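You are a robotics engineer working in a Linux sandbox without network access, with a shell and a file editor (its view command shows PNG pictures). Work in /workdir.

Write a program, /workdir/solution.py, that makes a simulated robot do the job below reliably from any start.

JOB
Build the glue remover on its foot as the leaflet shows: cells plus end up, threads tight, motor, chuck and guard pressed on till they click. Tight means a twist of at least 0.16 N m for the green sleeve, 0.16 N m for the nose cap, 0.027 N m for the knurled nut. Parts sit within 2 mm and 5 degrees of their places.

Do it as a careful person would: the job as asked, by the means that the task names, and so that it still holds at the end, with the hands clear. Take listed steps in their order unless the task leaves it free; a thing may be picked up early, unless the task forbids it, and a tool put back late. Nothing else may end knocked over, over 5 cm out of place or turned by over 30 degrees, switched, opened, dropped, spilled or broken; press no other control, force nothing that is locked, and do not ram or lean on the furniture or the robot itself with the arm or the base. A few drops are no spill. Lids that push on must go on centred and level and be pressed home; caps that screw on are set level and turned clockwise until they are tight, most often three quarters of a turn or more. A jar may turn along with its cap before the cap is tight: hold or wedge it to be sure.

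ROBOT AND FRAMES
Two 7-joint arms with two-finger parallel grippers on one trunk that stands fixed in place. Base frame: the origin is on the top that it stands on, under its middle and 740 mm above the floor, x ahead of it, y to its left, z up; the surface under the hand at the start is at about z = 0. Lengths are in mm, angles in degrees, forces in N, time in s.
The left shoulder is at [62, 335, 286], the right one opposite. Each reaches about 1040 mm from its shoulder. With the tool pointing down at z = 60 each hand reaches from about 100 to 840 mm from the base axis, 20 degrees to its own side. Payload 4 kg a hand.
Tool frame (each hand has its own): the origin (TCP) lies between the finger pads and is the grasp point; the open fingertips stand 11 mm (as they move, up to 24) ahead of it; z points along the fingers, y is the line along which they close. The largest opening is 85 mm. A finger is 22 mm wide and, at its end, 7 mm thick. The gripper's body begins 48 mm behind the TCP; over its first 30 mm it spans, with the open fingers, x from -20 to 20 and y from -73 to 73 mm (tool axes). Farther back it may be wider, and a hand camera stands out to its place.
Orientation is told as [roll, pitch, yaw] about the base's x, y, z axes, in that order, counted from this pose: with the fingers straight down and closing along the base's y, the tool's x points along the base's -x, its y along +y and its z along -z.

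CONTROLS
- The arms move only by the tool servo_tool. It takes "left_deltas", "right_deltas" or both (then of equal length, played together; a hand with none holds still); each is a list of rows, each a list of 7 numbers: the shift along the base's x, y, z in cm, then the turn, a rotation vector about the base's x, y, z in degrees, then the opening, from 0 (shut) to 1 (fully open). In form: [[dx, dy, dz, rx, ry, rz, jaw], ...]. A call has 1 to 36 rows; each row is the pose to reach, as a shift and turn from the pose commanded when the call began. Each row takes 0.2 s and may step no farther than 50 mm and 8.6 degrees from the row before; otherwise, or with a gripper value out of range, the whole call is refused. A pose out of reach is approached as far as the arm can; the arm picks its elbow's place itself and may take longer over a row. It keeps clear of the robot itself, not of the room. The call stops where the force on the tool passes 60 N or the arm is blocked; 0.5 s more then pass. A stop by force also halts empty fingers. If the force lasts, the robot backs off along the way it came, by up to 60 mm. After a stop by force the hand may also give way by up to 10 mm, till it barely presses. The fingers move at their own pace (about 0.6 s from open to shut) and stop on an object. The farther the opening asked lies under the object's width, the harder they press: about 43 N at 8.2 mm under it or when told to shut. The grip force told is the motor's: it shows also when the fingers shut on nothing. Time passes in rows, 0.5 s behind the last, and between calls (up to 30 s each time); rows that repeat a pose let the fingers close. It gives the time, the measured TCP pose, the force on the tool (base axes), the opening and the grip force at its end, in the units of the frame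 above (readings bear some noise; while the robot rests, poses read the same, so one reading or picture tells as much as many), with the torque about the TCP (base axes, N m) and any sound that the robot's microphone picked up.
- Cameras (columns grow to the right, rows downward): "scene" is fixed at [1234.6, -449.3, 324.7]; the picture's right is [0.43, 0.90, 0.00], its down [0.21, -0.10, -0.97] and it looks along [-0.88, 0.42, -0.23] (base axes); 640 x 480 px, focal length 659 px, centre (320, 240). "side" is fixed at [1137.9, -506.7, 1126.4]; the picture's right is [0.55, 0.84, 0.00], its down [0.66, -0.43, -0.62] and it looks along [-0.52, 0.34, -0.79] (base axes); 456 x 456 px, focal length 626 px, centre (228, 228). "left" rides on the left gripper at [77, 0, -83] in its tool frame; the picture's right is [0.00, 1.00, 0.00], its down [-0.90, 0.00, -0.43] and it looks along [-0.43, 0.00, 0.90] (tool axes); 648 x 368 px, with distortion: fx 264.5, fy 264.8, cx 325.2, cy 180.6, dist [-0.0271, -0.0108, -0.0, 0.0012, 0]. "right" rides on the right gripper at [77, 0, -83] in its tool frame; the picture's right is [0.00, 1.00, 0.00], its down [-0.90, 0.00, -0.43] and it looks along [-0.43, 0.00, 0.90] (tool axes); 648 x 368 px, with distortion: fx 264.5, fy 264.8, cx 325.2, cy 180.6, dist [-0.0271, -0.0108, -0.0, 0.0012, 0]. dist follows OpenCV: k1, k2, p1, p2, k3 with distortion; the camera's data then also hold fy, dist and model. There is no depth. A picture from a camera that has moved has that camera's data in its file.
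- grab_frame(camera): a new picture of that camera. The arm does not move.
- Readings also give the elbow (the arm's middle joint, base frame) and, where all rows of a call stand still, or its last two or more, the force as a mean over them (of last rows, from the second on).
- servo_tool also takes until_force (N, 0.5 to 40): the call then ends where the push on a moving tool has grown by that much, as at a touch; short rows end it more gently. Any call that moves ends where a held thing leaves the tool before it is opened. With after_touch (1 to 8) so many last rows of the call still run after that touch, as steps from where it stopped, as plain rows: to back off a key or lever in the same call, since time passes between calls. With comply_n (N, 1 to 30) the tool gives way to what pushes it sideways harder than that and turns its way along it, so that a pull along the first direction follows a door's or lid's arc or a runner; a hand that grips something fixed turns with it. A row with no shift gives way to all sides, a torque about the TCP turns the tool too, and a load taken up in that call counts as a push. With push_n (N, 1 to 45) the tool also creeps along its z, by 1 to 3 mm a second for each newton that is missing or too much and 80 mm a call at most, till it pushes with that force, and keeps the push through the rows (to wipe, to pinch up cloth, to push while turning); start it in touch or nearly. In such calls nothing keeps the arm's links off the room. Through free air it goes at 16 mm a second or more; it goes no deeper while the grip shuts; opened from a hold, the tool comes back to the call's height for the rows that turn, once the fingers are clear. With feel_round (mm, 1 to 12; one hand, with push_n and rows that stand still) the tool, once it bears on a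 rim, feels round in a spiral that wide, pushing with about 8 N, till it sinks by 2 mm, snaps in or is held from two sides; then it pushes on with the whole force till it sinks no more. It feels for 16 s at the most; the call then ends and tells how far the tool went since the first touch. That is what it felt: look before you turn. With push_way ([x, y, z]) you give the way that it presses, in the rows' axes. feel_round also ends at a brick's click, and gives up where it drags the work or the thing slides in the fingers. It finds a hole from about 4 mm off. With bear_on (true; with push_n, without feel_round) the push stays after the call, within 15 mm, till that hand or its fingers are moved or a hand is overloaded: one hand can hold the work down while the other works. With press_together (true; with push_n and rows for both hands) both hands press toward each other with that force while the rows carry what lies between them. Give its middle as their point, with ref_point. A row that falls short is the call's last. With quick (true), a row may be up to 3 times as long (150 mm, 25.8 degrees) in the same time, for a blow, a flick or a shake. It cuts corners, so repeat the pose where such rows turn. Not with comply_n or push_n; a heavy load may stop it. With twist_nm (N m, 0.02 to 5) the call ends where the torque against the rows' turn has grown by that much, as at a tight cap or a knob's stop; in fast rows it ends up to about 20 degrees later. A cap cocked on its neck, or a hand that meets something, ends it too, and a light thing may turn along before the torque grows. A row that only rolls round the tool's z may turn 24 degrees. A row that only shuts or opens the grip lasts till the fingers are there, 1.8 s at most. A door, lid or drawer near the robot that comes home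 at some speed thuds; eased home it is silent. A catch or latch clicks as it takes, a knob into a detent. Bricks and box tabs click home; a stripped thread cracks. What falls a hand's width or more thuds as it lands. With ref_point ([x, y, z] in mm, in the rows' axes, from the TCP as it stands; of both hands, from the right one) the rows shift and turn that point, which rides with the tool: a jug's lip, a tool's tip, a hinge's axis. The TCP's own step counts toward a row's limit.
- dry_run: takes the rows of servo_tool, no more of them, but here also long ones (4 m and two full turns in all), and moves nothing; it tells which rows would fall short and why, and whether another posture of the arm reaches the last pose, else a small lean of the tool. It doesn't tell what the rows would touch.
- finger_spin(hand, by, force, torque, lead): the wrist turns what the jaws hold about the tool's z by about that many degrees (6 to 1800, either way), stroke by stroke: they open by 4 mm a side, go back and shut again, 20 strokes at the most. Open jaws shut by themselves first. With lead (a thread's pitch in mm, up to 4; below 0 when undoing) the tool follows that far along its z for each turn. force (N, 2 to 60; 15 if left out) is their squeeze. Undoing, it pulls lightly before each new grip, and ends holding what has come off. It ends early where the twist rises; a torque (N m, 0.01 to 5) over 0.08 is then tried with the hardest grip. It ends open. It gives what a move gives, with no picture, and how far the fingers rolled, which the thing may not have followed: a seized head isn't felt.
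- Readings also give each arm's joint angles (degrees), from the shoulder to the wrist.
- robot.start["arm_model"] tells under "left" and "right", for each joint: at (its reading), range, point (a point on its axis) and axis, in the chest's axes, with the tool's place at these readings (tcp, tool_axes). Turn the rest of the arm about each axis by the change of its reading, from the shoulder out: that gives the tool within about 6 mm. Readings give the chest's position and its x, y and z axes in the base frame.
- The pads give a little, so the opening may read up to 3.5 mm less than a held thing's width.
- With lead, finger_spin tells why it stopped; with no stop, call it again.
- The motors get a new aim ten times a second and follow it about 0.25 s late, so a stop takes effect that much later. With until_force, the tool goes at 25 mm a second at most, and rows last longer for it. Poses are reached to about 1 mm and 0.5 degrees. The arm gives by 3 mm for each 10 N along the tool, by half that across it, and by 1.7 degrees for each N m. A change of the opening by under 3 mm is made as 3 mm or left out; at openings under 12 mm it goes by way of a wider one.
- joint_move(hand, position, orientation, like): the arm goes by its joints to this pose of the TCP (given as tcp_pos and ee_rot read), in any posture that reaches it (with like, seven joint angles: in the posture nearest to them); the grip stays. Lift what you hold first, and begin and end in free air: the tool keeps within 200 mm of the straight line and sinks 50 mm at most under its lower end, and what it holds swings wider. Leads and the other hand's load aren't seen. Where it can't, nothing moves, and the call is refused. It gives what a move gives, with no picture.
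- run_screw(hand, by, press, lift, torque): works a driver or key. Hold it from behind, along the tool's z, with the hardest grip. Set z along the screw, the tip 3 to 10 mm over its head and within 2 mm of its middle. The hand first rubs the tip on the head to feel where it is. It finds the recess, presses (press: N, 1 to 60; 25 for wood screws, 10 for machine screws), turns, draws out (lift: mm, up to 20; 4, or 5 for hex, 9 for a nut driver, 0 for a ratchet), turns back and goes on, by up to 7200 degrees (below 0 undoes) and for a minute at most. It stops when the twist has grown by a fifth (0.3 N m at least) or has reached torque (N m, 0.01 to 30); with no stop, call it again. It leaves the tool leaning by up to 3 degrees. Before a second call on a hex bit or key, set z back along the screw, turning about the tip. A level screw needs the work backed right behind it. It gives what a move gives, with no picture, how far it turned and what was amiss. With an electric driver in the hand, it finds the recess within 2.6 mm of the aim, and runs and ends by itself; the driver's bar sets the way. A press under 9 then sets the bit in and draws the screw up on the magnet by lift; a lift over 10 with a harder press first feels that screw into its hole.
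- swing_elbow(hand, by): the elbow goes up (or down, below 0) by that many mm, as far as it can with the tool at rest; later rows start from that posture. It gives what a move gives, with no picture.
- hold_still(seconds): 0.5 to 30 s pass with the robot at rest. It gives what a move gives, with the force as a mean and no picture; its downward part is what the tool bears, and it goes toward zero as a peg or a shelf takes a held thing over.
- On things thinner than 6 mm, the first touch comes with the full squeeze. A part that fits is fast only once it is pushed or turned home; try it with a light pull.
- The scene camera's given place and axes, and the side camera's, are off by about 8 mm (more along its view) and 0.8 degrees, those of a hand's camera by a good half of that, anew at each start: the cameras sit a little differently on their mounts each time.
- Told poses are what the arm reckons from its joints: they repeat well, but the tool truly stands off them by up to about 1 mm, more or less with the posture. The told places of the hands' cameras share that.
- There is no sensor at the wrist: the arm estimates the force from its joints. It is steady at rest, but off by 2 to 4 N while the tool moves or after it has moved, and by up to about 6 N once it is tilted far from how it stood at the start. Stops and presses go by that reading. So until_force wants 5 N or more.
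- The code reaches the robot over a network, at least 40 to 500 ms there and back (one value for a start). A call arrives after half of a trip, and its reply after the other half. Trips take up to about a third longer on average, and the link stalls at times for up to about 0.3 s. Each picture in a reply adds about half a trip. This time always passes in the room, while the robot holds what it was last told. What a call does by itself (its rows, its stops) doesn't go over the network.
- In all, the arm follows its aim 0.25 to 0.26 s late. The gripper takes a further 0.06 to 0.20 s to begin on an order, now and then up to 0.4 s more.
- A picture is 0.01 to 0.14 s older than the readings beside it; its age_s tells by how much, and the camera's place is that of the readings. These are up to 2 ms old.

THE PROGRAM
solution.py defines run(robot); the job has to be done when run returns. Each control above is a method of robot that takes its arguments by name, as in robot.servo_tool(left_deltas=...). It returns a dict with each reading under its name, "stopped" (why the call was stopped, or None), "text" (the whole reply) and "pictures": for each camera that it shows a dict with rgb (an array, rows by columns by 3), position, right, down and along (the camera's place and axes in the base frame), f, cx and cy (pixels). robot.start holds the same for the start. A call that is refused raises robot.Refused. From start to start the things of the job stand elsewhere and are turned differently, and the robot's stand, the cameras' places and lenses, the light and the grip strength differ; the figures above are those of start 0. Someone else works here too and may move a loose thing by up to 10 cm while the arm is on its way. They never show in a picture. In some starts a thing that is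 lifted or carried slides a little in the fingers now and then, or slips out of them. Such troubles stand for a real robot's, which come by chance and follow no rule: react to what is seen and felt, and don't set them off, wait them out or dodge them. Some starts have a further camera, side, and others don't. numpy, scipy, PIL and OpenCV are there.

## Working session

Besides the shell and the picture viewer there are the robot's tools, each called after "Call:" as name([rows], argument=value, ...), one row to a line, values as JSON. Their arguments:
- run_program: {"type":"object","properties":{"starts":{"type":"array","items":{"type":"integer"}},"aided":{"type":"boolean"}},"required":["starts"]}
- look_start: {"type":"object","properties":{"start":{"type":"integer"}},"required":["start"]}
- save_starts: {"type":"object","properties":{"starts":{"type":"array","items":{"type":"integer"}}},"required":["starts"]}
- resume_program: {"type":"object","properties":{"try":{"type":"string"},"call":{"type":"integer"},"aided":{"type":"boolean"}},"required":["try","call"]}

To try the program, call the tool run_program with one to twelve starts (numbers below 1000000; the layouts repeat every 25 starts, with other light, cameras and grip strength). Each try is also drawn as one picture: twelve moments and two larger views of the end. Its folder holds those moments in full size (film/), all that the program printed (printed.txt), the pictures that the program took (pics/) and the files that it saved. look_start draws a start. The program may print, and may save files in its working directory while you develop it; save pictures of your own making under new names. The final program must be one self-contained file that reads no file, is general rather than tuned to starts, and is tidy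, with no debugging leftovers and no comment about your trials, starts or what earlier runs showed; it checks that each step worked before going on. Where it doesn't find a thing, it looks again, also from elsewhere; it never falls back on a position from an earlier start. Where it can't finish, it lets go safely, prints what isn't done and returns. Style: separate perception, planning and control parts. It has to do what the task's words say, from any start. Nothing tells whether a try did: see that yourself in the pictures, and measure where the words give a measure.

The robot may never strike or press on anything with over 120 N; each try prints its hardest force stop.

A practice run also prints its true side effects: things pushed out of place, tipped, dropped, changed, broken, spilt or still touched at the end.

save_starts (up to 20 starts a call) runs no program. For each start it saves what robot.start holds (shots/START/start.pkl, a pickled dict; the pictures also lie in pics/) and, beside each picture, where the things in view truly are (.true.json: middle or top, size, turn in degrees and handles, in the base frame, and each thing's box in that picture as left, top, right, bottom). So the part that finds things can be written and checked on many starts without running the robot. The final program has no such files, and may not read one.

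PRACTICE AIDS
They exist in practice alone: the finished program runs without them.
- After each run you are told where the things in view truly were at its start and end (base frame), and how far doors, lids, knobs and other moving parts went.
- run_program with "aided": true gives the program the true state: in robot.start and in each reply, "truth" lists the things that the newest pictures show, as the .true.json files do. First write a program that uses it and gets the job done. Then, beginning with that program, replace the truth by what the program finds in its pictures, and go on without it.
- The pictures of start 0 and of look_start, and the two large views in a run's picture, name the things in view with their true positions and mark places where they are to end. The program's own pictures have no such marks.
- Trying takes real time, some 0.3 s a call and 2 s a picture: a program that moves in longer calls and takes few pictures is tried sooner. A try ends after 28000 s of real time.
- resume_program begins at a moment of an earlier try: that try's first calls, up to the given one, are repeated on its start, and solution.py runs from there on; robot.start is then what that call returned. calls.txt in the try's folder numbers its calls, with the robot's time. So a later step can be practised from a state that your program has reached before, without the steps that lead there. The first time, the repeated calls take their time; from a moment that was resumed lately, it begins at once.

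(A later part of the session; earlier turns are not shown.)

```bash
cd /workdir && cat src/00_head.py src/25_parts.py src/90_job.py
```

```text
"""Builds the glue remover on its foot. Lengths are in mm, angles in degrees, forces in N."""

import itertools
from collections import namedtuple

import cv2
import numpy as np
from scipy.ndimage import gaussian_filter1d
from scipy.optimize import least_squares
from scipy.spatial import cKDTree
from scipy.spatial.transform import Rotation
# ======================================================================================
# The things of the job: colours, sizes and how they fit together
# ======================================================================================

# Each colour is a mix of rows: mean and spread of its tint (see tints_of) from the mat's, and share.
TINTS = {
    "mat": [(0, 0, -.05, .025, .025, .22, .9), (0, -.01, -.65, .035, .035, .3, .1)],
    "table": [(.38, -.61, .23, .025, .04, .22, .9), (.39, -.62, -.4, .035, .05, .3, .1)],
    "block": [(.42, -.51, .1, .04, .06, .22, .85), (.43, -.5, -.7, .04, .07, .3, .15)],
    "white": [(.2, -.24, .5, .035, .06, .25, .85), (.17, -.21, -.2, .04, .06, .3, .15)],
    "metal": [(.17, -.18, .25, .04, .04, .42, .75), (.08, -.08, -.4, .05, .05, .3, .15), (.3, -.36, -.2, .07, .12, .35, .1)],
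    "black": [(.18, -.19, -1.0, .04, .05, .4, .68), (.06, -.04, -1.6, .07, .07, .45, .22), (.34, -.47, -1.4, .07, .16, .5, .1)],
    "purple": [(.36, .31, -.58, .13, .12, .33, .41), (.42, .54, -.83, .07, .07, .26, .4), (.25, .03, .03, .08, .1, .28, .19)],
    "pine": [(.02, -.33, -.11, .09, .1, .42, .3), (-.34, -.46, -.66, .13, .06, .24, .4), (-.13, -.37, -.4, .09, .05, .23, .3)],
    "green": [(-.76, -.92, -.5, .09, .07, .27, .6), (-.53, -.76, -.46, .17, .13, .45, .3), (-1.1, -1.1, -1.5, .17, .14, .42, .1)],
    "orange": [(.83, -.82, -.42, .05, .1, .35, .46), (.9, -1.03, -.7, .05, .13, .3, .28), (.71, -.55, -.22, .06, .1, .36, .26)],
    "brass": [(.4, -1.01, -.37, .05, .11, .33, .48), (.32, -.72, -.26, .06, .15, .56, .4), (.49, -1.3, -.9, .06, .21, .33, .12)]}
GROUND = ("mat", "table", "block")
COLOURS = ["any", *TINTS]

MAT_TOP, PLATE_TOP, BLOCK_TOP = 0.3, 13.3, 16.0
SCREWS = np.array([[x, y, PLATE_TOP + 0.4] for x in (-45.25, 45.25) for y in (-28.15, 28.15)])
POCKET_OFFSET, PIN_OFFSET = 9.7, 13.0

FOOT = Shape(
    [Slab((110, 76, PLATE_TOP), Pose(Z * PLATE_TOP / 2), "metal"),
     Lathe([(0, 13.3, "any"), (23, 13.3, "black"), (23, 21, "black"), (20.2, 21, "black"),
            (20.2, 29.2, "black"), (0, 29.2, "black")])],
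    [(*screw, 1.55, 3.0) for screw in SCREWS] + [(side * POCKET_OFFSET, 0, 29.3, 9.3, 0.5) for side in (-1, 1)], 3.0)
CELL = Shape(
    [Lathe([(0, 0, "purple"), (8.85, 0, "purple"), (8.85, 33.9, "purple"), (7.0, 33.9, "white"), (3.45, 33.9, "metal"),
            (3.45, 35, "metal"), (0, 35, "metal")])], spacing=1.6)
BRIDGE = Shape(
    [disc(19.7, 0, 8, "white")] + [disc(1.2, 8, 16, "brass", (0, side * PIN_OFFSET)) for side in (-1, 1)]
    + [Slab((28, 5, 0.2), Pose(Z * 8.1), "brass")],
    under_marks=[(side * POCKET_OFFSET, 0, 0, 9.2, 0.7) for side in (-1, 1)])
BOARD = Shape(
    [disc(19.5, 0, 1.6, "pine")] + [disc(3.0, 1.6, 4.2, "metal", (side * 9, 0)) for side in (-1, 1)],
    [(0, side * PIN_OFFSET, 1.6, r, 1.5) for side in (-1, 1) for r in (1.63, 3.46)],
    under_marks=[(0, side * PIN_OFFSET, 0, 1.63, 3.0) for side in (-1, 1)])
CUP = Shape(
    [Lathe([(0, 4, "orange"), (16.2, 4, "orange"), (16.2, 0, "orange"), (19.4, 0, "orange"), (19.4, 14.9, "orange"),
            (14.9, 15, "orange"), (14.35, 14.2, "orange"), (14.35, 7.1, "orange"), (0, 7.1, "orange")])],
    [(0, side * PIN_OFFSET, 7.1, 1.6, 2.5) for side in (-1, 1)],
    under_marks=[(0, side * PIN_OFFSET, 4, 1.6, 2.5) for side in (-1, 1)])
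MOTOR = Shape(
    [Lathe([(0, 0, "black"), (13.5, 0, "black"), (13.85, 3.6, "metal"), (13.85, 37.4, "metal"), (5, 38, "metal"),
            (5, 40.8, "metal"), (1.4, 40.8, "metal"), (1.4, 56.7, "metal"), (0, 56.7, "metal")])])
SLEEVE = Shape(
    [Lathe([(21, 0, "green"), (23.05, 0, "green"), (23.05, 72, "green"), (21.8, 72, "green"), (21.7, 78, "green"),
            (20.3, 78, "green")])], spacing=3.0)
CAP = Shape(
    [Lathe([(22, 0, "black"), (24, 0, "black"), (24, 11.6, "black"), (7.4, 16.3, "black"), (7.4, 18.8, "black"),
            (5.35, 18.8, "black"), (5.35, 13, "black"), (22, 8, "black")])])
CHUCK = Shape(
    [Lathe([(1.5, 0, "brass"), (5.75, 0, "brass"), (5.75, 16, "brass"), (3.8, 16, "brass"), (3.8, 22, "brass"),
            (2.9, 24, "brass"), (1.6, 24, "brass")])], spacing=1.2)
ROD = Shape([disc(1.5, 0, 50, "metal")], spacing=1.5)
NUT = Shape(
    [Lathe([(4.2, 0, "metal"), (7.05, 0, "metal"), (7.05, 8.9, "metal"), (4.5, 11.9, "metal"), (1.6, 11.9, "black"),
            (1.6, 8, "black"), (4.2, 7, "black")])], spacing=1.0)
GUARD = Shape(
    [Lathe([(7.3, 0, "white"), (10.7, 0, "white"), (10.2, 9.8, "white"), (10.2, 67.1, "white"), (8.5, 70.1, "white"),
            (0, 70.1, "white"), (0, 68, "black"), (7.3, 68, "black")])])
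BLOCK = Shape([Slab((220, 56, BLOCK_TOP), Pose(Z * BLOCK_TOP / 2), "block")], spacing=5.0)
PEDESTAL = Shape([disc(11, BLOCK_TOP, 25, "block", (-75, 0))], spacing=4.0)
LEAFLET = Shape([Slab((420, 305, 1), Pose([0, -22, 132.5], turn(X * 60.3)), "white")], spacing=8.0)
LEAFLET_STAND = Shape([Slab((420, 190, 2), Pose([0, 2, 1]), "any")], spacing=12.0)
POST = Shape([disc(56, 0, 280, "any")], spacing=12.0)

# The table top in the frame of the foot, which is bolted to it. Walls stand behind it and to its left.
TABLE_LOW, TABLE_HIGH = np.array([-700.0, -370.0]), np.array([700.0, 480.0])

# Heights of a part's bottom on its way home: it may first touch at entry, has found its way when it
# is under caught, can be let go at lodged, and ends at seat.
Heights = namedtuple("Heights", "entry caught lodged seat")
# Fingertips this far apart press on the part at this height.
Click = namedtuple("Click", "height opening")
# The thread's pitch, the squeeze and the torque (N m) to turn it with, and the fingertips' height on the part.
# Tightening takes the loose stack under the part along by its play, an angle.
Thread = namedtuple("Thread", "pitch squeeze torque tips play", defaults=(0.0,))


# A part's slope is the angle between its axis and the vertical.
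UP, SIDE, DOWN = 0, 90, 180


def slope_of(pose):
    return angle_between(pose.axis, Z)


def lies(pose):
    return abs(pose.axis[2]) < 0.7


class Part:
    """A part of the kit. The pads may hold it within band, a range of heights, but not within spared;
    in a tight spot also by its neck (heights and radius), and by its knobs (their width) when it is too
    thin to be taken off a top. It is centred on its host, or else stands offset along the foot's x, and
    may have to be threaded over a guide first. rests are the slopes at which it stays on a level top, a
    keyed part has to be turned like its host, and stand is its place on the parts block."""

    def __init__(self, name, shape, colours, band, heights, host=None, offset=0.0, fastening=None, spared=None,
                 neck=None, knobs=None, rests=(UP, SIDE, DOWN), keyed=False, stand=None, guide=None):
        self.name, self.shape, self.colours, self.band, self.spared = name, shape, colours, band, spared
        self.heights, self.host, self.offset, self.fastening = Heights(*heights), host, offset, fastening
        self.neck, self.knobs, self.rests, self.keyed, self.stand, self.guide = neck, knobs, rests, keyed, stand, guide
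        self.radius, self.height = float(shape.solids[0].rz[:, 0].max()), float(shape.solids[0].rz[:, 1].max())
        self.centre = float(np.average(shape.points[:, 2], weights=shape.areas))
        self.flat, self.slender = self.height < self.radius, self.radius < 3
        self.plain = Shape(shape.solids[:1]) if keyed else shape
        under_skin = shape.points - 1.2 * shape.normals
        self.flesh = under_skin[shape.contains(under_skin)]
        self.rims = np.vstack([solid.rz + [abs(solid.at[0]), 0] for solid in shape.solids if isinstance(solid, Lathe)])

    def lift(self, slope):
        """How high the part's origin is when it touches a top at this slope."""
        return float((self.rims @ [np.sin(np.radians(slope)), -np.cos(np.radians(slope))]).max())

    def resting(self, slope, p=(0, 0, 0), yaw=0.0):
        """The pose with the part's middle over p, on a top at p's height."""
        R = turn(Z * yaw) @ turn(Y * slope)
        return Pose(np.array(p, float) + Z * self.lift(slope) - (R @ self.shape.middle) * [1, 1, 0], R)

    def rest_of(self, pose):
        """The resting slope that is nearest to a pose."""
        return min(self.rests, key=lambda rest: abs(rest - slope_of(pose)))

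    def leans(self, pose):
        return abs(self.rest_of(pose) - slope_of(pose)) > 4

    def reversed(self, pose):
        """The part end for end, at the same place."""
        return pose.turned(turn(pose.R[:, 1] * 180), pose(Z * self.centre))


# The parts in the order of the leaflet's steps.
PARTS = [
    Part("first cell", CELL, ("purple",), (13, 33), (30, 22, 18, 18), offset=-POCKET_OFFSET),
    Part("second cell", CELL, ("purple",), (13, 33), (42, 22, 18, 18), offset=POCKET_OFFSET),
    Part("contact bridge", BRIDGE, ("white",), (1, 8), (53, 50.5, 49, 49), rests=(UP, SIDE, 157), keyed=True),
    Part("round board", BOARD, ("pine",), (-2, 1.6), (65, 61.5, 60.5, 57), "contact bridge", knobs=24.0,
         rests=(UP, DOWN), keyed=True, stand=(-75, 0, 25)),
    Part("motor cup", CUP, ("orange",), (2, 15), (63, 59.8, 58.6, 58.6), "contact bridge", keyed=True),
    Part("motor", MOTOR, ("metal", "black"), (10, 37), (74, 70, 67, 66), "motor cup", fastening=Click(37.6, 14.0),
         rests=(UP, SIDE)),
    Part("green sleeve", SLEEVE, ("green",), (4, 72), (76, 30, 27, 22), fastening=Thread(1.7, 20, 0.35, 64.0),
         spared=(54, 63)),
    Part("nose cap", CAP, ("black",), (2, 11.5), (102, 99.8, 98.5, 94), fastening=Thread(1.5, 20, 0.35, 2.0)),
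    Part("brass chuck", CHUCK, ("brass",), (1, 16), (124, 119, 115, 114), "motor", fastening=Click(24.0, 0.0),
         neck=(17, 22, 3.8), rests=(UP, SIDE)),
    Part("steel rod", ROD, ("streak",), (17, 50), (139, 133, 124, 124), "brass chuck", rests=(UP, SIDE), stand=(85, 0, 3)),
    Part("knurled nut", NUT, ("metal",), (1, 9), (175, 134.5, 132, 130), "brass chuck",
         fastening=Thread(0.7, 10, 0.05, 1.5, 8.0), guide="steel rod"),
    Part("rod guard", GUARD, ("white",), (11, 67), (175, 112.2, 111, 110), "knurled nut", fastening=Click(70.1, 0.0))]
NAMED = {part.name: part for part in PARTS}
# ======================================================================================
# The job
# ======================================================================================

class Job:
    """Builds the parts in their order, and checks each before going on."""

    SETBACKS_IN_A_ROW, SETBACKS_IN_ALL = 15, 60
    TOWER_ROOM = 92.0
    STACK, SLEEVE = PARTS[2:6], NAMED["green sleeve"]

    def __init__(self, robot):
        self.robot, self.done, self.in_doubt = robot, [], False
        self.setbacks = self.dead_ends = 0
        self.crew = Crew(robot)
        self.scene, self.fitter = self.crew.scene, Fitter(self.crew)

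    def attempt(self, step):
        """Repeat a step until it passes without a setback."""
        allowed = min(self.setbacks + self.SETBACKS_IN_A_ROW, self.SETBACKS_IN_ALL)
        while self.setbacks < allowed:
            try:
                return step()
            except (Setback, self.robot.Refused) as setback:
                print("Setback:", setback)
                self.setbacks, self.in_doubt = self.setbacks + (3 if isinstance(setback, Lost) else 1), True
                self.fitter.recover()
        raise Setback("too many setbacks")

    def work(self):
        self.attempt(self.crew.use)
        self.attempt(self.crew.survey)
        self.attempt(self.clear_round_foot)
        while len(self.done) < len(PARTS):
            self.attempt(self.build_next)

    def build_next(self):
        if self.in_doubt:
            self.review()
        part = PARTS[len(self.done)]
        if part not in self.scene.built:
            self.place(part)
            if not self.lodged(part):
                raise Setback("the %s doesn't sit right" % part.name)
        if isinstance(part.fastening, Click):
            self.click_home(part)
        elif isinstance(part.fastening, Thread):
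            self.screw_tight(part)
        self.done.append(part)
        self.dead_ends = 0

    # ---- moving parts

    def clear_round_foot(self):
        """Move late parts away from the foot, where the growing tower would keep the hand from them."""
        def crowds(part):
            return part in self.scene.loose and not part.stand \
                and norm((self.scene.loose[part](part.shape.middle) - self.scene.foot.p)[:2]) < self.TOWER_ROOM

        self.crew.trace_strays(PARTS)
        for part in PARTS[PARTS.index(NAMED["motor"]):]:
            if crowds(part) and self.crew.examine(part) and crowds(part):
                self.move_aside(part)

    def find(self, part):
        """Find a part. One that is nowhere to be seen may have rolled into the sleeve, which is then tipped out."""
        try:
            self.crew.find(part)
        except Lost:
            sleeve = self.SLEEVE
            if part.radius < sleeve.radius - 5 and self.crew.examine(sleeve):
                self.scene.last_seen[part] = self.scene.loose[sleeve](sleeve.shape.middle)
                self.move_aside(sleeve, on_end=True)
            raise

    def move_aside(self, part, on_end=False):
        for leeway in dict.fromkeys((self.fitter.leeway, Fitter.LEEWAYS[0])):
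            carry = next(set_downs(self.scene, part, self.crew.workers(part), leeway, on_end), None)
            if carry is not None:
                self.fitter.take(part, carry)
                self.fitter.set_down(carry.goal, carry.over, carry.opening[1])
                return True
        return False

    def place(self, part):
        """Bring a part to its seat, by way of handier spots if need be."""
        for detours in range(6):
            self.find(part)
            carry, to_seat = plan_toward_seat(self.scene, part, self.crew.workers(part), self.fitter.leeway,
                                              detours == 0 and not part.stand)
            if carry is None:
                self.make_room(part)
                continue
            self.fitter.take(part, carry)
            if to_seat:
                return self.fitter.insert()
            self.fitter.set_down(carry.goal, carry.over, carry.opening[1])
        raise Setback("the %s can't be brought to its seat" % part.name)

    def make_room(self, part):
        """Move the parts block or the nearest loose neighbour away from a part."""
        plan = self.scene.block and plan_block_slide(self.scene, part, self.crew.workers(part), self.fitter.slid)
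        if plan and self.fitter.slide_block(*plan):
            return
        centre = self.scene.loose[part](part.shape.middle)
        gaps = {other: norm(pose(other.shape.points) - centre).min() - part.shape.reach
                for other, pose in self.scene.loose.items() if other is not part and not other.stand}
        for other in sorted(gaps, key=gaps.get):
            if gaps[other] < 40 and self.crew.examine(other) and self.move_aside(other):
                return
        self.fitter.misses, self.dead_ends = 0, self.dead_ends + 1
        if self.dead_ends % 4 == 0 and part in self.scene.loose:
            self.scene.rule_out(part, self.scene.loose[part])
        raise Setback("there is no way to take hold of the %s" % part.name)

    # ---- checking and fastening

    def sits(self, part, height, margin):
        """Look whether a built part is level and centred, and at most a margin over this height."""
        if part not in self.scene.built or not self.crew.inspect(part):
            return False
        pose, seat = self.scene.built[part], self.scene.foot @ Pose([part.offset, 0, height])
        if pose.p[2] > seat.p[2] + margin or norm((pose.p - seat.p)[:2]) > (3.2 if part.slender else 2.4) \
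                or slope_of(pose) > (2.4 if part.radius > 12 else 4.8):
            return False
        self.scene.built[part] = Pose([*pose.p[:2], seat.p[2]], pose.R)
        return True

    def lodged(self, part):
        heights = part.heights
        if part.fastening:
            return self.sits(part, heights.lodged, max(heights.caught + 0.7 - heights.lodged, 2.0)) \
                and (part is not self.SLEEVE or self.stack_stands())
        return self.sits(part, heights.seat, 1.6 if part.flat else 3.0)

    def stack_stands(self):
        """Look whether the top of the loose stack still shows in the sleeve."""
        top = self.STACK[-1]
        pose = self.scene.built.get(top)
        if pose is None or not self.crew.inspect(top):
            return False
        self.scene.built[top] = pose
        return True

    def fixed(self, part):
        """Whether a part has clicked in or is on its thread, so that it must not be pulled at."""
        return part in self.fitter.clicked or self.fitter.turned[part] > 0

    def click_home(self, part):
        pressed = 0.0 if part in self.fitter.clicked else self.fitter.click(part)
        margin = 2.5 if part in self.fitter.clicked else 1.0 if pressed > 45 else 0.0
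        if not self.sits(part, part.heights.seat, margin):
            raise Setback("the %s hasn't clicked home" % part.name)

    def screw_tight(self, part):
        tight = self.fitter.screw(part)
        run_down = self.fitter.turned[part] > 750
        if tight and self.sits(part, part.heights.seat, 2.6 if run_down else 1.3):
            return
        if tight and not run_down and part in self.scene.built:
            self.fitter.unscrew(part)
        raise Setback("the %s isn't screwed down tight" % part.name)

    def review(self):
        """After a setback: check the tower from the top down, and take off what doesn't sit right."""
        scene, part = self.scene, PARTS[len(self.done)]
        self.crew.trace_strays(PARTS[len(self.done) + 1:])
        at_tower = part not in scene.loose and norm((scene.last_seen.get(part, np.zeros(3)) - scene.foot.p)[:2]) < 45
        if part in scene.built or at_tower or self.fixed(part):
            if self.verify(part):
                self.in_doubt = False
                return
        elif part in scene.loose and scene.on_tower(part, scene.loose[part]):
            self.take_off(part)
        while self.done and self.exposed(self.done[-1]) and not self.verify(self.done[-1]):
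            pass
        self.in_doubt = False

    def exposed(self, part):
        """Whether a part on top of the tower could have been knocked off its seat."""
        return part.fastening is None or part in self.STACK

    def verify(self, part):
        """Whether the topmost part sits right, or can be made to. If not, it is taken off the tower."""
        scene = self.scene
        for squared in (False, True):
            scene.built.setdefault(part, scene.seat(part, part.heights.lodged))
            if self.lodged(part):
                return True
            if squared or part not in self.STACK or not (part in self.done or part in scene.built):
                break
            scene.built.setdefault(part, scene.seat(part, part.heights.lodged))
            self.fitter.square_up()
        if self.fixed(part) and (part in scene.built or part not in self.STACK):
            raise Setback("the %s is fastened but out of line" % part.name)
        self.fitter.clicked.discard(part)
        if part in self.done:
            self.done.remove(part)
        if part in scene.built:
            scene.loose[part] = scene.built.pop(part)
        self.take_off(part)
        return False

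    def take_off(self, part):
        self.find(part)
        if self.scene.on_tower(part, self.scene.loose[part]) and not self.move_aside(part):
            raise Setback("the %s can't be taken off the tower" % part.name)

    def stand_clear(self):
        self.fitter.recover()
        self.crew.arm.grip(Arm.OPEN)
        self.crew.park(self.crew.arm)


def run(robot):
    job = None
    try:
        job = Job(robot)
        job.work()
    except (Setback, robot.Refused) as setback:
        print("Giving up:", setback)
    if job is not None:
        try:
            job.stand_clear()
        except (Setback, robot.Refused) as setback:
            print("The arm could not be parked:", setback)
    left = PARTS[len(job.done) if job else 0:]
    print("Not built: " + ", ".join(part.name for part in left) if left else "The glue remover is built.")
```

```bash
cd /workdir && cat src/85_handling.py
```

```text
# ======================================================================================
# Control: taking, placing and fastening parts
# ======================================================================================

class Fitter:
    """Handles one part at a time with the crew's working arm."""

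    # How the aim at a seat changes from try to try: a keyed part is turned, any other is shifted.
    TWISTS = [upright((0, 0, 0), yaw) for yaw in (0, 0, 6, -6)]
    SHIFTS = [Pose(), Pose()] + [Pose(turn(Z * yaw) @ X * 1.5) for yaw in (0, 120, 240)]
    LEEWAYS = (0.6, 2.1, 3.6)

    def __init__(self, crew):
        self.crew, self.scene = crew, crew.scene
        self.part = self.held = self.carry = self.origin = None
        self.clicked, self.turned = set(), dict.fromkeys(PARTS, 0.0)
        self.misses, self.regrips, self.slid = 0, 0, np.zeros(3)

    @property
    def arm(self):
        return self.crew.arm

    @property
    def load(self):
        return np.r_[self.held(self.part.shape.middle), self.part.shape.reach]

    @property
    def leeway(self):
        """The room that the hand is to have at a part. It varies with the misses, so that they aren't repeated."""
        return self.LEEWAYS[self.misses % 3]

    def _grips(self, width):
        return max(width - 4.0, 1.0) < self.arm.width < width + 2.0

    def _approach(self, tool):
        """Move down to a pose in free air."""
        stopped = self.arm.move(tool, step=5, until_force=9)
        if stopped and norm(self.arm.pose.p - tool.p) > 3:
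            raise Setback("the hand was stopped on its way down: %s" % stopped)

    def take(self, part, carry):
        """Pick a part up as planned, and learn how it sits in the fingers."""
        arm, scene = self.crew.use(carry.side), self.scene
        self.crew.go([carry.above])
        arm.grip(carry.opening[0])
        pose = scene.loose[part]
        others = scene.near(pose.p, part)
        self.misses += 1
        self._approach((pose @ carry.grasp).shifted(Z * 22))
        view, wobble = arm.look(), 1.0 * (part.stand is not None)
        freedom = [0.15 if part.slender else 1.0, 1.2, 0.2, wobble, 0, 1.0 * lies(pose)]
        pose = refine([view], part.shape, pose, freedom, level_axes(view.tool), others)
        if rating([view], part.shape, pose, others) < (0.05 if part.slender else 0.17):
            raise Setback("the %s is no longer where it was" % part.name)
        tool = pose @ carry.grasp
        if carry.opening[0] < carry.width + 10:
            arm.move(tool.shifted(Z * 18))
            arm.align(np.zeros(3), tool.p)
            tool = arm.aim.shifted(Z * (tool.p - arm.pose.p)[2])
        if carry.by_touch:
            arm.move(tool.shifted(Z * 4), step=3, until_force=7)
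            if not arm.sink(13, 0.8, 5) or arm.pose.p[2] > tool.p[2] + 3.5:
                raise Setback("the fingertips didn't come to rest beside the %s" % part.name)
            pose = pose.shifted(Z * (arm.pose.p[2] - fingertip(arm.width) + fingertip(carry.width) - tool.p[2]))
        elif arm.move(tool, step=3, until_force=7):
            if arm.pose.p[2] > tool.p[2] + 2.0:
                raise Setback("the fingers met something above the %s" % part.name)
            arm.move(arm.aim.shifted(Z * 0.7))
        width = arm.grip(0)
        if not self._grips(carry.width):
            arm.grip(carry.opening[0])
            if width < 1.0 and self.misses % 3 == 0:
                scene.rule_out(part, pose)
            raise Setback("the fingers shut to %.1f mm on the %s" % (width, part.name))
        self.part, self.carry, self.origin, self.misses = part, carry, pose, 0
        self.held = fit_gripped(arm.look(), part, pose, others)
        scene.forget(part)
        scene.ruled_out.clear()
        arm.move(arm.aim.shifted(Z * 8), step=2)
        arm.move(arm.aim.shifted(Z * (arm.chain.pose(carry.above).p - arm.aim.p)[2]), step=12)
        self._check_hold()

    def _check_hold(self, view=None):
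        """Make sure that the part is still in the fingers, and with a picture, where."""
        if self.arm.said("left the tool"):
            self.arm.grip(0)
        if not self._grips(self.carry.width):
            part, self.part = self.part, None
            self.scene.last_seen[part] = self.arm.pose(self.held(part.shape.middle))
            raise Setback("the %s slipped out of the fingers" % part.name)
        if view is not None:
            self.held = fit_held(view, self.part, self.held)

    def _let_go(self, opening):
        self.part = None
        self.arm.grip(opening)
        self.arm.move(self.arm.aim.shifted(Z * 30), step=6)

    def set_down(self, pose, over, opening):
        """Put the held part down at a pose, coming from the posture over."""
        arm, part = self.arm, self.part
        self.crew.go([over], self.load)
        self._check_hold(arm.look())
        self._approach((pose @ self.held.inv()).shifted(Z * 5))
        arm.sink(13, 1.0, 5)
        self._check_hold()
        placed = pose.shifted((arm.pose(self.held.p) - pose.p) * [1, 1, 0])
        self._let_go(opening)
        self.scene.loose[part] = placed

    def insert(self):
        """Bring the held part to its seat, feel it in and let go."""
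        arm, scene, part, carry, heights = self.arm, self.scene, self.part, self.carry, self.part.heights
        turned = upright((0, 0, 0), carry.goal.yaw - scene.seat(part, 0).yaw)
        top = scene.tower_top()
        self.crew.go([carry.over], self.load)
        arm.snapped = False
        for change in self.TWISTS if part.keyed else self.SHIFTS:
            self._check_hold()
            arm.move(scene.seat(part, top + 22) @ turned @ self.held.inv(), step=8, rest=1)
            view, gripped = arm.look(), self.held
            self._check_hold(view)
            if self.regrips < 2 and (norm(self.held.p - gripped.p) > 2.5 or angle_between(self.held.axis, gripped.axis) > 3.5):
                self.regrips += 1
                raise Setback("the %s has slid in the fingers and has to be taken anew" % part.name)
            error = scene.misplacement(view, others=[(part.shape, view.tool @ self.held)])
            seat = (scene.seat(part, heights.lodged) @ turned @ change).shifted(error)
            if self.crew.obstacles(arm).hand_gap([seat.shifted(Z * 2 - error) @ self.held.inv()],
                                                 hand_boxes(carry.width, carry.width)) <= 0:
                raise Setback("the %s has slid too far in the fingers" % part.name)
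            start = seat.shifted(Z * (top + (18 if part.slender else 4) - heights.lodged))
            self._approach(start @ self.held.inv())
            if part.guide:
                self._thread_over(scene.top_of(NAMED[part.guide]) + error, seat.p)
            if self._feel_in(seat):
                self._let_go(carry.opening[1])
                self._listen(part)
                scene.built[part], self.regrips = scene.seat(part, heights.lodged) @ turned, 0
                return
        raise Setback("the %s doesn't go in" % part.name)

    def _thread_over(self, tip, seat):
        """Lower the held part over the tip of its guide, which may lean, and then in line with its seat."""
        for target, depth in ((tip, 20), (seat, 16)):
            self.arm.align(self.held.p, target)
            if self.arm.sink(depth, 2.0, 6):
                break

    def _feel_in(self, seat):
        """Lower the held part along its seat's axis, past whatever it catches on. Tells whether it got in."""
        arm, part, heights = self.arm, self.part, self.part.heights

        def height():
            self._check_hold()
            return arm.pose(self.held.p)[2] - seat.p[2] + heights.lodged

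        def astray():
            return norm((arm.pose(self.held.p) - seat.p)[:2]) > 5.5

        if height() > heights.entry + 7:
            arm.align(self.held.p, seat.p)
            if arm.sink(height() - heights.entry - 3, 1.5 if part.slender else 4.0, 6) and part.slender:
                # The camera can't tell how far a rod has slid out of the fingers, but the early touch does.
                self.held = self.held @ Pose(Z * (heights.entry - 1 - height()))
                arm.move(arm.aim.shifted(Z * 4), step=2, rest=1)
        arm.align(self.held.p, seat.p)
        rest_force = arm.force[2]
        for _ in range(6):
            arm.sink(height() - heights.seat + 3, 1.0 if height() < heights.seat + 22 else 2.0, 6)
            touched = height()
            arm.push(rest_force + 8)
            if part.keyed and height() > max(heights.caught, touched - 1.5):
                about = arm.pose(self.held.p)
                arm.push(rest_force + 7, [arm.aim.turned(turn(Z * angle), about) for angle in (2, 4, 2, 0, -2, -4, -2, 0, 0)])
            if height() > max(heights.caught, touched - 1.5) and not astray():
                arm.push(rest_force + 9, feel_round=2.5)
            if heights.seat - 6 < height() < heights.caught and not astray():
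                return True
            if height() > touched - 1.5 or height() < heights.caught or astray():
                break
        self._draw_out(self.scene.tower_top() + 8 - height())
        return False

    def _draw_out(self, lift):
        """Lift the held part straight up, though the arm may be pressing it to one side."""
        arm = self.arm
        place = arm.pose(self.held.p)
        arm.move(arm.aim.shifted(Arm.GIVE * arm.force * [1, 1, 0] + Z * 7), step=2, rest=1)
        arm.align(self.held.p, place)
        self._check_hold()
        arm.move(arm.aim.shifted(Z * (lift - 7)), step=3)

    def slide_block(self, slide, grips):
        """Take the parts block by its sides and slide it. Tells whether an arm could get at it."""
        choice = plan_stand([tool for tool, _ in grips], 60, self.crew.workers(), 40)
        if choice is None:
            return False
        side, index, posture = choice
        arm, (tool, opening) = self.crew.use(side), grips[index]
        self.crew.go([posture])
        arm.grip(opening)
        self._approach(tool)
        if abs(arm.grip(0) - 2 * BLOCK.high[1]) < 4:
            arm.move(arm.aim.shifted(slide), step=2, until_force=12)
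        moved = (arm.pose.p - tool.p) * [1, 1, 0]
        self.slid = self.slid + moved
        self.scene.move_block(self.scene.block.shifted(moved))
        arm.grip(opening)
        arm.move(arm.aim.shifted(Z * 40), step=8)
        return True

    def recover(self):
        """After a setback: put back what the hand holds, or else put it down where it is, and clear the hand."""
        for put_away in (self._put_back, self._put_down):
            try:
                if self.part is not None:
                    self._check_hold()
                    put_away()
            except Setback as setback:
                print("While putting a part away:", setback)
        self.crew.rise()

    def _put_back(self):
        self.set_down(self.origin, self.carry.above, self.carry.opening[0])

    def _put_down(self):
        self.arm.sink(400, 5.0, 6)
        self.scene.last_seen[self.part] = self.arm.pose(self.held(self.part.shape.middle))
        self._let_go(self.carry.opening[0])

    def _stand_at(self, poses, opening, elbow_room):
        """Bring the hand down to just over one of these upright poses at the tower. Gives that pose."""
        scene = self.scene
        choice = plan_stand(poses, scene.tower_top() + 55 - poses[0].p[2], self.crew.workers(), elbow_room)
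        if choice is None:
            raise Setback("no arm reaches the tower from above")
        side, index, posture = choice
        on_foot = scene.foot.inv() @ poses[index]
        arm = self.crew.use(side)
        self.crew.go([posture])
        arm.grip(opening)
        tool = (scene.foot @ on_foot).shifted(scene.misplacement(arm.look()))
        self._approach(tool.shifted(Z * 5))
        arm.align(np.zeros(3), tool.p)
        return tool

    def _stand_over(self, part, tips, width, opening, elbow_room):
        """Bring the upright hand to a built part, the fingertips at a height on it. Gives the tool's pose there."""
        p = self.scene.built[part](Z * tips) + Z * fingertip(width)
        return self._stand_at([Pose(p, turn(Z * yaw) @ TOOL_DOWN) for yaw in range(0, 360, 30)], opening, elbow_room)

    def click(self, part):
        """Press on a built part with the fingertips, ever harder, until it snaps in. Gives the last force."""
        height, opening = part.fastening
        tool = self._stand_over(part, height, opening, opening, 40)
        arm, path = self.arm, []
        arm.snapped, rest_force = False, arm.force[2]
        if not arm.sink(12, 1.0, 5) and not arm.snapped:
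            raise Setback("the fingertips didn't meet the %s" % part.name)
        while not arm.snapped and arm.force[2] - rest_force < 50 and len(path) < 24:
            path.append(arm.aim)
            if arm.play([arm.aim.shifted((tool.p - arm.pose.p) * [0.7, 0.7, 0] - Z * 2.0)] * 3):
                break
        pressed = arm.force[2] - rest_force
        arm.play(path[::-2] + [tool.shifted(Z * lift) for lift in (4, 15, 30)])
        self._listen(part)
        return pressed

    def _listen(self, part):
        if self.arm.snapped and isinstance(part.fastening, Click):
            self.clicked.add(part)

    def screw(self, part):
        """Run a built part down its thread and tighten it. Tells whether the torque was reached."""
        thread = part.fastening
        tool = self._stand_over(part, thread.tips, 2 * part.radius, 2 * part.radius + 12, 90)
        arm, stops = self.arm, 0
        arm.sink(arm.pose.p[2] - tool.p[2], 2.0, 8)
        for _ in range(6):
            rolled, tight = arm.spin(540, thread)
            self.turned[part] += rolled
            stops = stops + 1 if tight else 0
            if stops == 2:
                break
        if stops == 2 and thread.play:
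            self._straighten_stack(part)
        arm.move(arm.aim.shifted(Z * 30), step=6)
        return stops == 2

    def _straighten_stack(self, part):
        """Turn a tightened part back with the loose stack that went along, which gives way long before the thread."""
        arm, thread = self.arm, part.fastening
        arm.grip(2 * part.radius - 1.5)
        arm.move(arm.aim.turned(turn(Z * thread.play)), turn_step=0.75, rest=2)
        arm.grip(2 * part.radius + 8)

    def unscrew(self, part):
        """Back a part off a thread on which it has jammed, and set it level on the thread's start."""
        thread = part.fastening
        tool = self._stand_over(part, thread.tips, 2 * part.radius, 2 * part.radius + 12, 90)
        arm = self.arm
        arm.sink(arm.pose.p[2] - tool.p[2], 2.0, 8)
        arm.spin(-min(self.turned[part] + 120, 1200), thread._replace(torque=3 * thread.torque))
        self.turned[part] = 0.0
        arm.grip(0)
        arm.push(arm.force[2] + 6)
        arm.grip(2 * part.radius + 12)
        arm.move(arm.aim.shifted(Z * 30), step=6)

    def square_up(self):
        """Centre the loose stack on the cells between the fingers, from two sides, and press it down."""
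        scene, width = self.scene, 2 * NAMED["contact bridge"].radius
        p = scene.foot(Z * (max(51.0, scene.tower_top() - 62) + fingertip(width)))
        for yaws in ((0, 180), (90, 270)):
            tool = self._stand_at([Pose(p, turn(Z * (scene.foot.yaw + yaw)) @ TOOL_DOWN) for yaw in yaws], Arm.OPEN, 40)
            arm = self.arm
            arm.move(tool, step=3, until_force=8)
            for opening in (64, 52, 0):
                arm.grip(opening)
            about = arm.aim.p
            arm.push(arm.force[2] + 7, [arm.aim.turned(turn(Z * angle), about) for angle in (0, 3, 0, -3, 0, 0, 0)])
            arm.grip(width + 14)
            arm.move(arm.aim.shifted(Z * 30), step=6)
```

```bash
cd /workdir && cat src/80_looking.py src/70_control.py
```

```text
# ======================================================================================
# Control: both arms, getting about and looking
# ======================================================================================

class Crew:
    """The two arms. One works at a time, while the other is parked."""

    SURVEY = [(-280, -130), (0, -130), (280, -130), (280, 110), (0, 110), (-280, 110)]
    OUTSKIRTS = [(x, y) for x in (-520, -330, -110, 110, 330, 520) for y in (-260, -30, 200)]

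    def __init__(self, robot):
        self.arms = {side: Arm(robot, side) for side in ("left", "right")}
        views = [self.arms[name].view_of(picture) if name in self.arms else View(picture)
                 for name, picture in robot.start["pictures"].items()]
        self.scene = Scene(*self._spot_foot(views), [arm.chain.shoulder for arm in self.arms.values()])
        self.parking = {arm: parking_posture(arm.chain, self.scene.walls()) for arm in self.arms.values()}
        self.arm = self.main = max(self.arms.values(), key=self._elbow_room)

    def _spot_foot(self, views):
        """Search these views for the foot, and more from above if need be. Gives all views and its pose."""
        grid, more = plan_grid(Pose(), (100, -450), (900, 450)), self._look_round()
        fits = [search_foot(view, grid) for view in views]
        while max(score for score, _ in fits) < 0.48 and (view := next(more, None)):
            views.append(view)
            fits.append(search_foot(view, grid))
        score, foot = max(fits, key=lambda fit: fit[0])
        if score < 0.35:
            raise Setback("the foot is not in sight")
        return views, foot

    def _look_round(self):
        """Pictures to all sides from the raised hands."""
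        for arm in self.arms.values():
            arm.move(arm.aim.shifted(Z * max(420 - arm.aim.p[2], 0)))
            for roll in np.sign(arm.q[6]) * np.array([135, 45, -45, -135]):
                arm.joint_move(np.r_[arm.q[:6], roll])
                yield arm.look()

    def _elbow_room(self, arm):
        normal, offset = self.scene.walls()[0]
        shoulder = arm.chain.shoulder
        return min(offset - normal @ shoulder, 400) - abs(norm((self.scene.foot.p - shoulder)[:2]) - 470)

    def other(self, arm):
        return self.arms["left" if arm.side == "right" else "right"]

    # ---- getting about

    def obstacles(self, arm, but=None, parked=True):
        other = self.other(arm)
        points = [pose(shape.bounds) for shape, pose in self.scene.things(but)]
        if not self.scene.loose and self.scene.block is None:
            points.append(plan_grid(self.scene.foot, (-400, -300), (400, 300))[::8, ::8].reshape(-1, 3) + Z * 50)
        return Obstacles(arm.chain, self.scene.walls(), balls_of(other.chain, self.parking[other] if parked else other.q),
                         np.vstack(points))

    def workers(self, but=None):
        """Both arms as the planner needs them; a change of arms costs extra."""
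        return [Worker(arm.side, self.obstacles(arm, but), arm.q,
                       1.5 * (arm is not self.main) + 0.5 * (arm is not self.arm) + 3.0 * arm.failed_checks)
                for arm in (self.main, self.other(self.main))]

    def rise(self, load=None):
        """Lift the hand straight up until it is clear of the things."""
        arm, obstacles = self.arm, self.obstacles(self.arm)
        for _ in range(6):
            if obstacles.arm_gap(arm.q, load=load)[0] >= min(5.0, obstacles.arm_gap(arm.q, with_hand=False)[0]):
                break
            arm.move(arm.aim.shifted(Z * 35), step=12)

    def go(self, postures, load=None):
        """Move to the first of these postures that there is a way to."""
        self.rise(load)
        obstacles = self.obstacles(self.arm, parked=False)
        for q in postures[:5]:
            route = obstacles.route(self.arm.q, q, load)
            if route is not None:
                return self.arm.follow(route)
        raise NoWay("the %s arm finds no way there" % self.arm.side)

    def park(self, arm):
        if np.abs(arm.q - self.parking[arm])[:6].max() > 8:
            working, self.arm = self.arm, arm
            self.go([np.r_[self.parking[arm][:6], arm.q[6].clip(-120, 120)]])
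            self.arm = working

    def use(self, side=None):
        """Make this, or the main arm, the working arm, and give it."""
        arm = self.arms[side] if side else self.main
        self.park(self.other(arm))
        self.arm = arm
        if arm.foot is None and not self.calibrate(arm):
            arm.failed_checks, self.main = arm.failed_checks + 1, self.other(arm)
            if self.main.foot is not None:
                self.use()
            raise Setback("the %s camera could not be checked against the foot" % arm.side)
        self.scene.rebase(arm.foot)
        return arm

    # ---- looking

    def view_options(self, arm, target, distance, slant, earlier=(), but=None, along=None):
        """Ranked postures for a clear view of the target, unlike the earlier ones. A part that lies
        along a line is best seen end on, but a slender one from the side."""
        options = []
        for stretch in (1.0, 1.25, 1.6):
            poses, directions = viewpoints(arm.camera, target, distance * stretch)
            costs = np.abs(np.degrees(np.arccos(-directions[:, 2].clip(-1, 1))) - slant) / 30 + 3 * (stretch - 1)
            for view in earlier:
                before = unit(target - view.camera.p)
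                costs += 3 * np.maximum(0, 1 - norm(directions - before) / 0.75)
                if but is not None and but.slender and along is None:
                    costs += 2.5 * np.abs(unit(directions[:, :2]) @ unit(before[:2]))
            if along is not None:
                aligned = np.abs(directions @ along)
                costs += 2.5 * aligned if but.slender else 2 * np.maximum(0, 0.5 - aligned)
            sight = target - directions[:, None] * np.linspace(12, distance, 30)[:, None]
            for shape, pose in self.scene.things(but):
                costs += 4 * shape.contains(pose.local(sight)).any(1)
            options += rated_postures(self.obstacles(arm), arm.q, poses, costs)
            if options and min(cost for cost, _ in options) < 2.5:
                break
        return sorted(options, key=lambda option: option[0])

    def observe(self, *aim, **details):
        """A picture as view_options describes it, by the working arm if that can get a good one."""
        options = self.view_options(self.arm, *aim, **details)
        if self.arm.foot is not None and (not options or options[0][0] > 4):
            other = self.other(self.arm)
            others = self.view_options(other, *aim, **details)
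            extra = (0.5 if other is self.main else 2.5) + 3.0 * other.failed_checks
            if others and (not options or others[0][0] + extra < options[0][0]):
                self.use(other.side)
                options = self.view_options(self.arm, *aim, **details)
        if self.arm.opening < 60:
            self.rise()
            self.arm.grip(Arm.OPEN)
        self.go([q for _, q in options])
        return self.arm.look()

    def calibrate(self, arm):
        """Learn how the camera sits on the hand and where the foot is, from the foot's screws. Tells whether it worked."""
        scene, views, sightings = self.scene, [], []
        for count, (distance, slant) in enumerate([(300, 0), (185, 25), (185, 25), (185, 25), (185, 42), (185, 25)] * 2):
            view = self.observe(scene.foot(Z * 32), distance, slant, views[1:][-2:])
            views.append(view)
            if count == 0:
                arm.mat = view.mat = mat_tint(view.rgb)
            tower = scene.tower()[1:]
            score, seen = fit_foot_freely(view, scene.foot, tower)
            if score < 0.4:
                continue
            sightings += [(view, index, pixel) for index, pixel in screw_pixels(view, seen, tower)]
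            if len(sightings) >= 3:
                arm.mount, foot, miss = solve_mount(sightings, scene.foot)
                view.camera = view.told @ arm.mount
                if self.other(arm).foot is None:
                    scene.foot = foot
                if count >= 5 and len(sightings) >= 18 and miss < 0.6:
                    arm.foot, arm.failed_checks = foot, 0
                    return True
        return False

    def overviews(self, places, distance, slant):
        """Pictures of these places on the table, as far as the arms can get them."""
        view = None
        for place in places:
            try:
                again = view is not None and norm((view.at_height(view.centre, 0) - place)[:2]) < 60
                view = self.observe(place * [1, 1, 0], distance, 25 if again else slant, [view] if again else [])
                yield place, view
            except Setback as setback:
                print("No picture of one place:", setback)

    def survey(self):
        """Look over the whole table."""
        scene = self.scene
        views = [view for _, view in self.overviews([scene.foot([x, y, 0]) for x, y in self.SURVEY], 330, 0)]
        score, leaflet = search_leaflet(views, scene.foot)
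        if score > 0.7:
            scene.leaflet = leaflet
        ratings = scene.update(views, plan_grid(scene.foot, (-500, -340), (500, 330)))
        for part, score in ratings.items():
            if score < 0.3 or part not in scene.loose or part.stand and not scene.on_stand(part, scene.loose[part], scene.block):
                scene.loose.pop(part, None)
                self.find(part)

    def examine(self, part):
        """Look closely at a loose part, until its pose is sure. Tells whether it was there."""
        scene, views = self.scene, []
        if part not in scene.loose:
            return False
        for _ in range(7):
            believed = scene.loose[part]
            target, along = believed(part.shape.middle), believed.axis if lies(believed) else None
            slant = 42 if along is not None or len(views) > 1 else 0 if part.keyed and not views else 25
            try:
                views.append(self.observe(target, 165, slant, views, part, along))
            except NoWay:
                scene.rule_out(part, believed)
                return False
            if len(views) < 2:
                continue
            scene.follow_block(views, scene.grid_round(target, 230))
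            believed = scene.loose[part]
            scene.forget(part)
            if not scene.on_tower(part, believed):
                scene.search(part, views, scene.grid_round(target, 70), believed, scene.SURE)
            score, pose, lead = scene.identify(part, views, scene.loose.pop(part, believed))
            if score > (scene.LIKELY if len(views) < 4 else scene.SURE - 0.05):
                scene.loose[part] = pose
                askew = part.leans(pose) or scene.on_tower(part, pose)
                if score > scene.SURE and lead > 0.06 and len(views) >= 2 + askew or len(views) >= 4:
                    scene.update(views, scene.grid_round(target, 150))
                    scene.loose[part] = pose
                    scene.sharpen_round(part, views)
                    return True
            else:
                scene.rule_out(part, believed)
                if scene.search(part, views[-1:], scene.grid_round(target, 150)) < scene.SURE:
                    break
                views = views[-1:]
        scene.forget(part)
        return False

    def find(self, part):
        """Find a loose part and take its exact pose; search the table if it isn't where it was."""
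        scene = self.scene
        last = scene.loose[part].p if part in scene.loose else scene.last_seen.get(part, scene.foot([0, -200, 0]))
        if part not in scene.loose and part not in scene.last_seen and part.stand and scene.block is not None:
            scene.loose[part] = scene.block @ Pose(part.stand)
        if self.examine(part) or self._spot(part, [last, last], 300, 0, 0.12):
            return
        if norm((last - scene.foot.p)[:2]) < 120:
            scene.loose[part] = scene.seat(part, part.heights.lodged + 6)
            if self.examine(part):
                return
        for places, distance, slant in ((self.SURVEY, 300, 0), (self.OUTSKIRTS, 230, 25)):
            places = sorted((scene.foot([x, y, 0]) for x, y in places), key=lambda p: norm(p - last))
            if self._spot(part, places, distance, slant, scene.LIKELY):
                return
        scene.ruled_out.clear()
        raise Lost("the %s is nowhere to be seen" % part.name)

    def trace_strays(self, parts):
        """Look where those of these parts were last that have dropped out of sight, so that the hands keep off them."""
        for part in parts:
            if self.scene.pose_of(part) is None and part in self.scene.last_seen:
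                self._spot(part, [self.scene.last_seen[part]], 300, 0, self.scene.LIKELY)

    def _spot(self, part, places, distance, slant, least):
        """Search pictures of these places for a part, and examine what looks like it. Tells whether it was found."""
        scene = self.scene
        for place, view in self.overviews(places, distance, slant):
            grid = scene.grid_round(place, distance)
            scene.update([view], grid)
            for _ in range(2):
                if (part in scene.loose or scene.search(part, [view], grid, least=least) > least) and self.examine(part):
                    return True
        return False

    def inspect(self, part):
        """Measure a part on the tower from two sides, and forget it if it isn't there. The keyed discs
        have to rate higher than other parts, as their outlines are alike."""
        scene, views, heights = self.scene, [], part.heights
        for _ in range(4):
            target = scene.built[part](Z * max(part.height - 15, part.height / 2))
            view = self.observe(target, 150 + part.shape.reach, 42, views, part)
            view.camera = view.camera.shifted(-scene.misplacement(view, part, [(part.shape, scene.built[part])]))
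            views.append(view)
            if len(views) >= 2:
                highest = heights.caught if len(views) == 2 else heights.entry
                score, pose = scene.measure(part, views, np.arange(heights.seat, highest + 3, 2.5))
                if score > (0.43 if part.keyed else 0.15 if part.slender else 0.25):
                    upside_down = part.shape is CELL and plus_end_lead(views, pose, scene.tower(part)) < -0.2
                    scene.built[part] = part.reversed(pose) if upside_down else pose
                    return True
        scene.forget(part)
        return False
# ======================================================================================
# Control: one arm with its hand and camera
# ======================================================================================

class Setback(Exception):
    """A step didn't work; it may be tried again."""


class NoWay(Setback):
    """An arm can't get to where it is wanted."""


class Lost(Setback):
    """A part is nowhere to be seen."""


class Arm:
    OPEN = 85.0
    GIVE = 0.55  # mm for each N on the tool

    def __init__(self, robot, side):
        self.robot, self.side = robot, side
        self.chain, self.snapped, self.pairs, self.drift = Chain(robot.start, side), False, [], np.zeros(3)
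        self._read(robot.start)
        self.aim, self.opening = self.pose, min(self.width, self.OPEN)
        self._match(robot.start["pictures"][side])
        self.mount, self.foot, self.failed_checks = Pose(), None, 0
        self.mat = mat_tint(robot.start["pictures"][side]["rgb"])

    def _read(self, reply):
        def reading(name):
            return np.array(reply[self.side + "_" + name], float)

        self.reply = reply
        self.pose = Pose(reading("tcp_pos") + self.drift,
                         Rotation.from_euler("xyz", reading("ee_rot"), degrees=True).as_matrix() @ TOOL_DOWN)
        self.q, self.force, self.width = reading("joint angles"), reading("wrist_force"), float(reading("grip_width"))
        self.snapped |= any(sound in str(reply.get("heard")) for sound in ("snap", "click"))

    def _match(self, picture):
        """Learn from one more picture how the told poses of the tool and of its camera go together."""
        self.pairs.append((self.pose.shifted(-self.drift), told_pose(picture)))
        self.told_camera, drift = match_frames(self.pairs)
        self.pose, self.aim = self.pose.shifted(drift - self.drift), self.aim.shifted(drift - self.drift)
        self.drift = drift

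    @property
    def camera(self):
        """The camera's pose in the tool frame."""
        return self.told_camera @ self.mount

    def said(self, word):
        return word in self.reply["text"]

    def view_of(self, picture):
        view = View(picture, self.mount, width=self.width, mat=self.mat)
        view.tool = view.told @ self.told_camera.inv()
        return view

    def look(self):
        picture = self.robot.grab_frame(camera=self.side)["pictures"][self.side]
        self._match(picture)
        return self.view_of(picture)

    def play(self, poses, opening=None, **options):
        """Send these poses as rows. Returns why the arm stopped early, or None."""
        self.opening = self.opening if opening is None else float(np.clip(opening, 0, self.OPEN))
        for first in range(0, len(poses), 36):
            batch = poses[first:first + 36]
            rows = [[*map(float, (pose.p - self.aim.p) / 10), *map(float, rotvec(pose.R @ self.aim.R.T)),
                     self.opening / self.OPEN] for pose in batch]
            self._read(self.robot.servo_tool(**{self.side + "_deltas": rows}, **options))
            stopped = self.reply["stopped"] or ("out of reach" if self.said("out of reach") else None)
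            if self.said("lies on the row's line"):
                way = [self.aim, *batch]
                self.aim = min((a.toward(b, share) for a, b in zip(way, batch) for share in np.linspace(0, 1, 11)),
                               key=lambda pose: sum(pose.gap(self.pose)))
            else:
                self.aim = self.pose if stopped or "push_n" in options else batch[-1]
            if stopped:
                return stopped
        return None

    def move(self, *goals, step=30.0, turn_step=6.0, rest=0, opening=None, **options):
        """Go through the goals in straight lines, then rest for some rows."""
        poses, last = [], self.aim
        for goal in goals:
            distance, angle = last.gap(goal)
            count = int(max(1, np.ceil(distance / step), np.ceil(angle / turn_step)))
            poses += [last.toward(goal, (k + 1) / count) for k in range(count)]
            last = goal
        return self.play(poses + [last] * rest, opening, **options)

    def grip(self, opening):
        self.play([self.aim] * 3, opening)
        return self.width

    def sink(self, depth, step, force):
        """Go straight down, in rows of this length, until the tool touches. Tells whether it did."""
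        return self.move(self.aim.shifted(-Z * depth), step=step, until_force=force) is not None

    def align(self, point, target):
        """Correct the aim until a point in the tool frame stands over the target."""
        for _ in range(3):
            miss = (target - self.pose(point)) * [1, 1, 0]
            if norm(miss) < 0.35:
                break
            self.play([self.aim.shifted(0.8 * miss)] * 2)

    def push(self, force, poses=None, **options):
        """Press straight down with a force, while going through these poses."""
        self.play(poses or [self.aim] * 6, push_n=float(np.clip(force, 2, 45)), push_way=[0, 0, -1], **options)

    def spin(self, by, thread):
        """Turn what is between the fingers. Gives how far they rolled and whether it is tight."""
        self._read(self.robot.finger_spin(hand=self.side, by=by, force=thread.squeeze, torque=thread.torque,
                                          lead=float(np.copysign(thread.pitch, by))))
        self.aim, self.opening = self.pose, min(self.width, self.OPEN)
        return float(self.reply.get("fingers rolled", 0.0)), "torque asked" in str(self.reply["stopped"])

    def joint_move(self, q):
        pose = self.chain.pose(q)
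        self._read(self.robot.joint_move(hand=self.side, position=pose.p.tolist(),
                                         orientation=angles_of(pose.R @ TOOL_DOWN), like=q.tolist()))
        self.aim = self.pose if self.reply["stopped"] else pose.shifted(self.drift)
        if self.reply["stopped"]:
            raise Setback("the %s arm was stopped on its way: %s" % (self.side, self.reply["stopped"]))

    def follow(self, route):
        """Go through postures, in joint moves short enough for the tool to stay near their chord."""
        route = list(route)
        while route:
            p = self.chain.forward(np.linspace(self.q, route[0], 13))[0]
            bows = norm(p - np.linspace(p[0], p[-1], 13)).max() > 110 or p[:, 2].min() < p[[0, -1], 2].min() - 25
            try:
                if not bows:
                    self.joint_move(route[0])
                    route.pop(0)
                    continue
            except self.robot.Refused as refusal:
                if np.abs(route[0] - self.q).max() < 8:
                    raise Setback("a joint move of the %s arm was refused: %s" % (self.side, refusal))
            route.insert(0, (self.q + route[0]) / 2)
```

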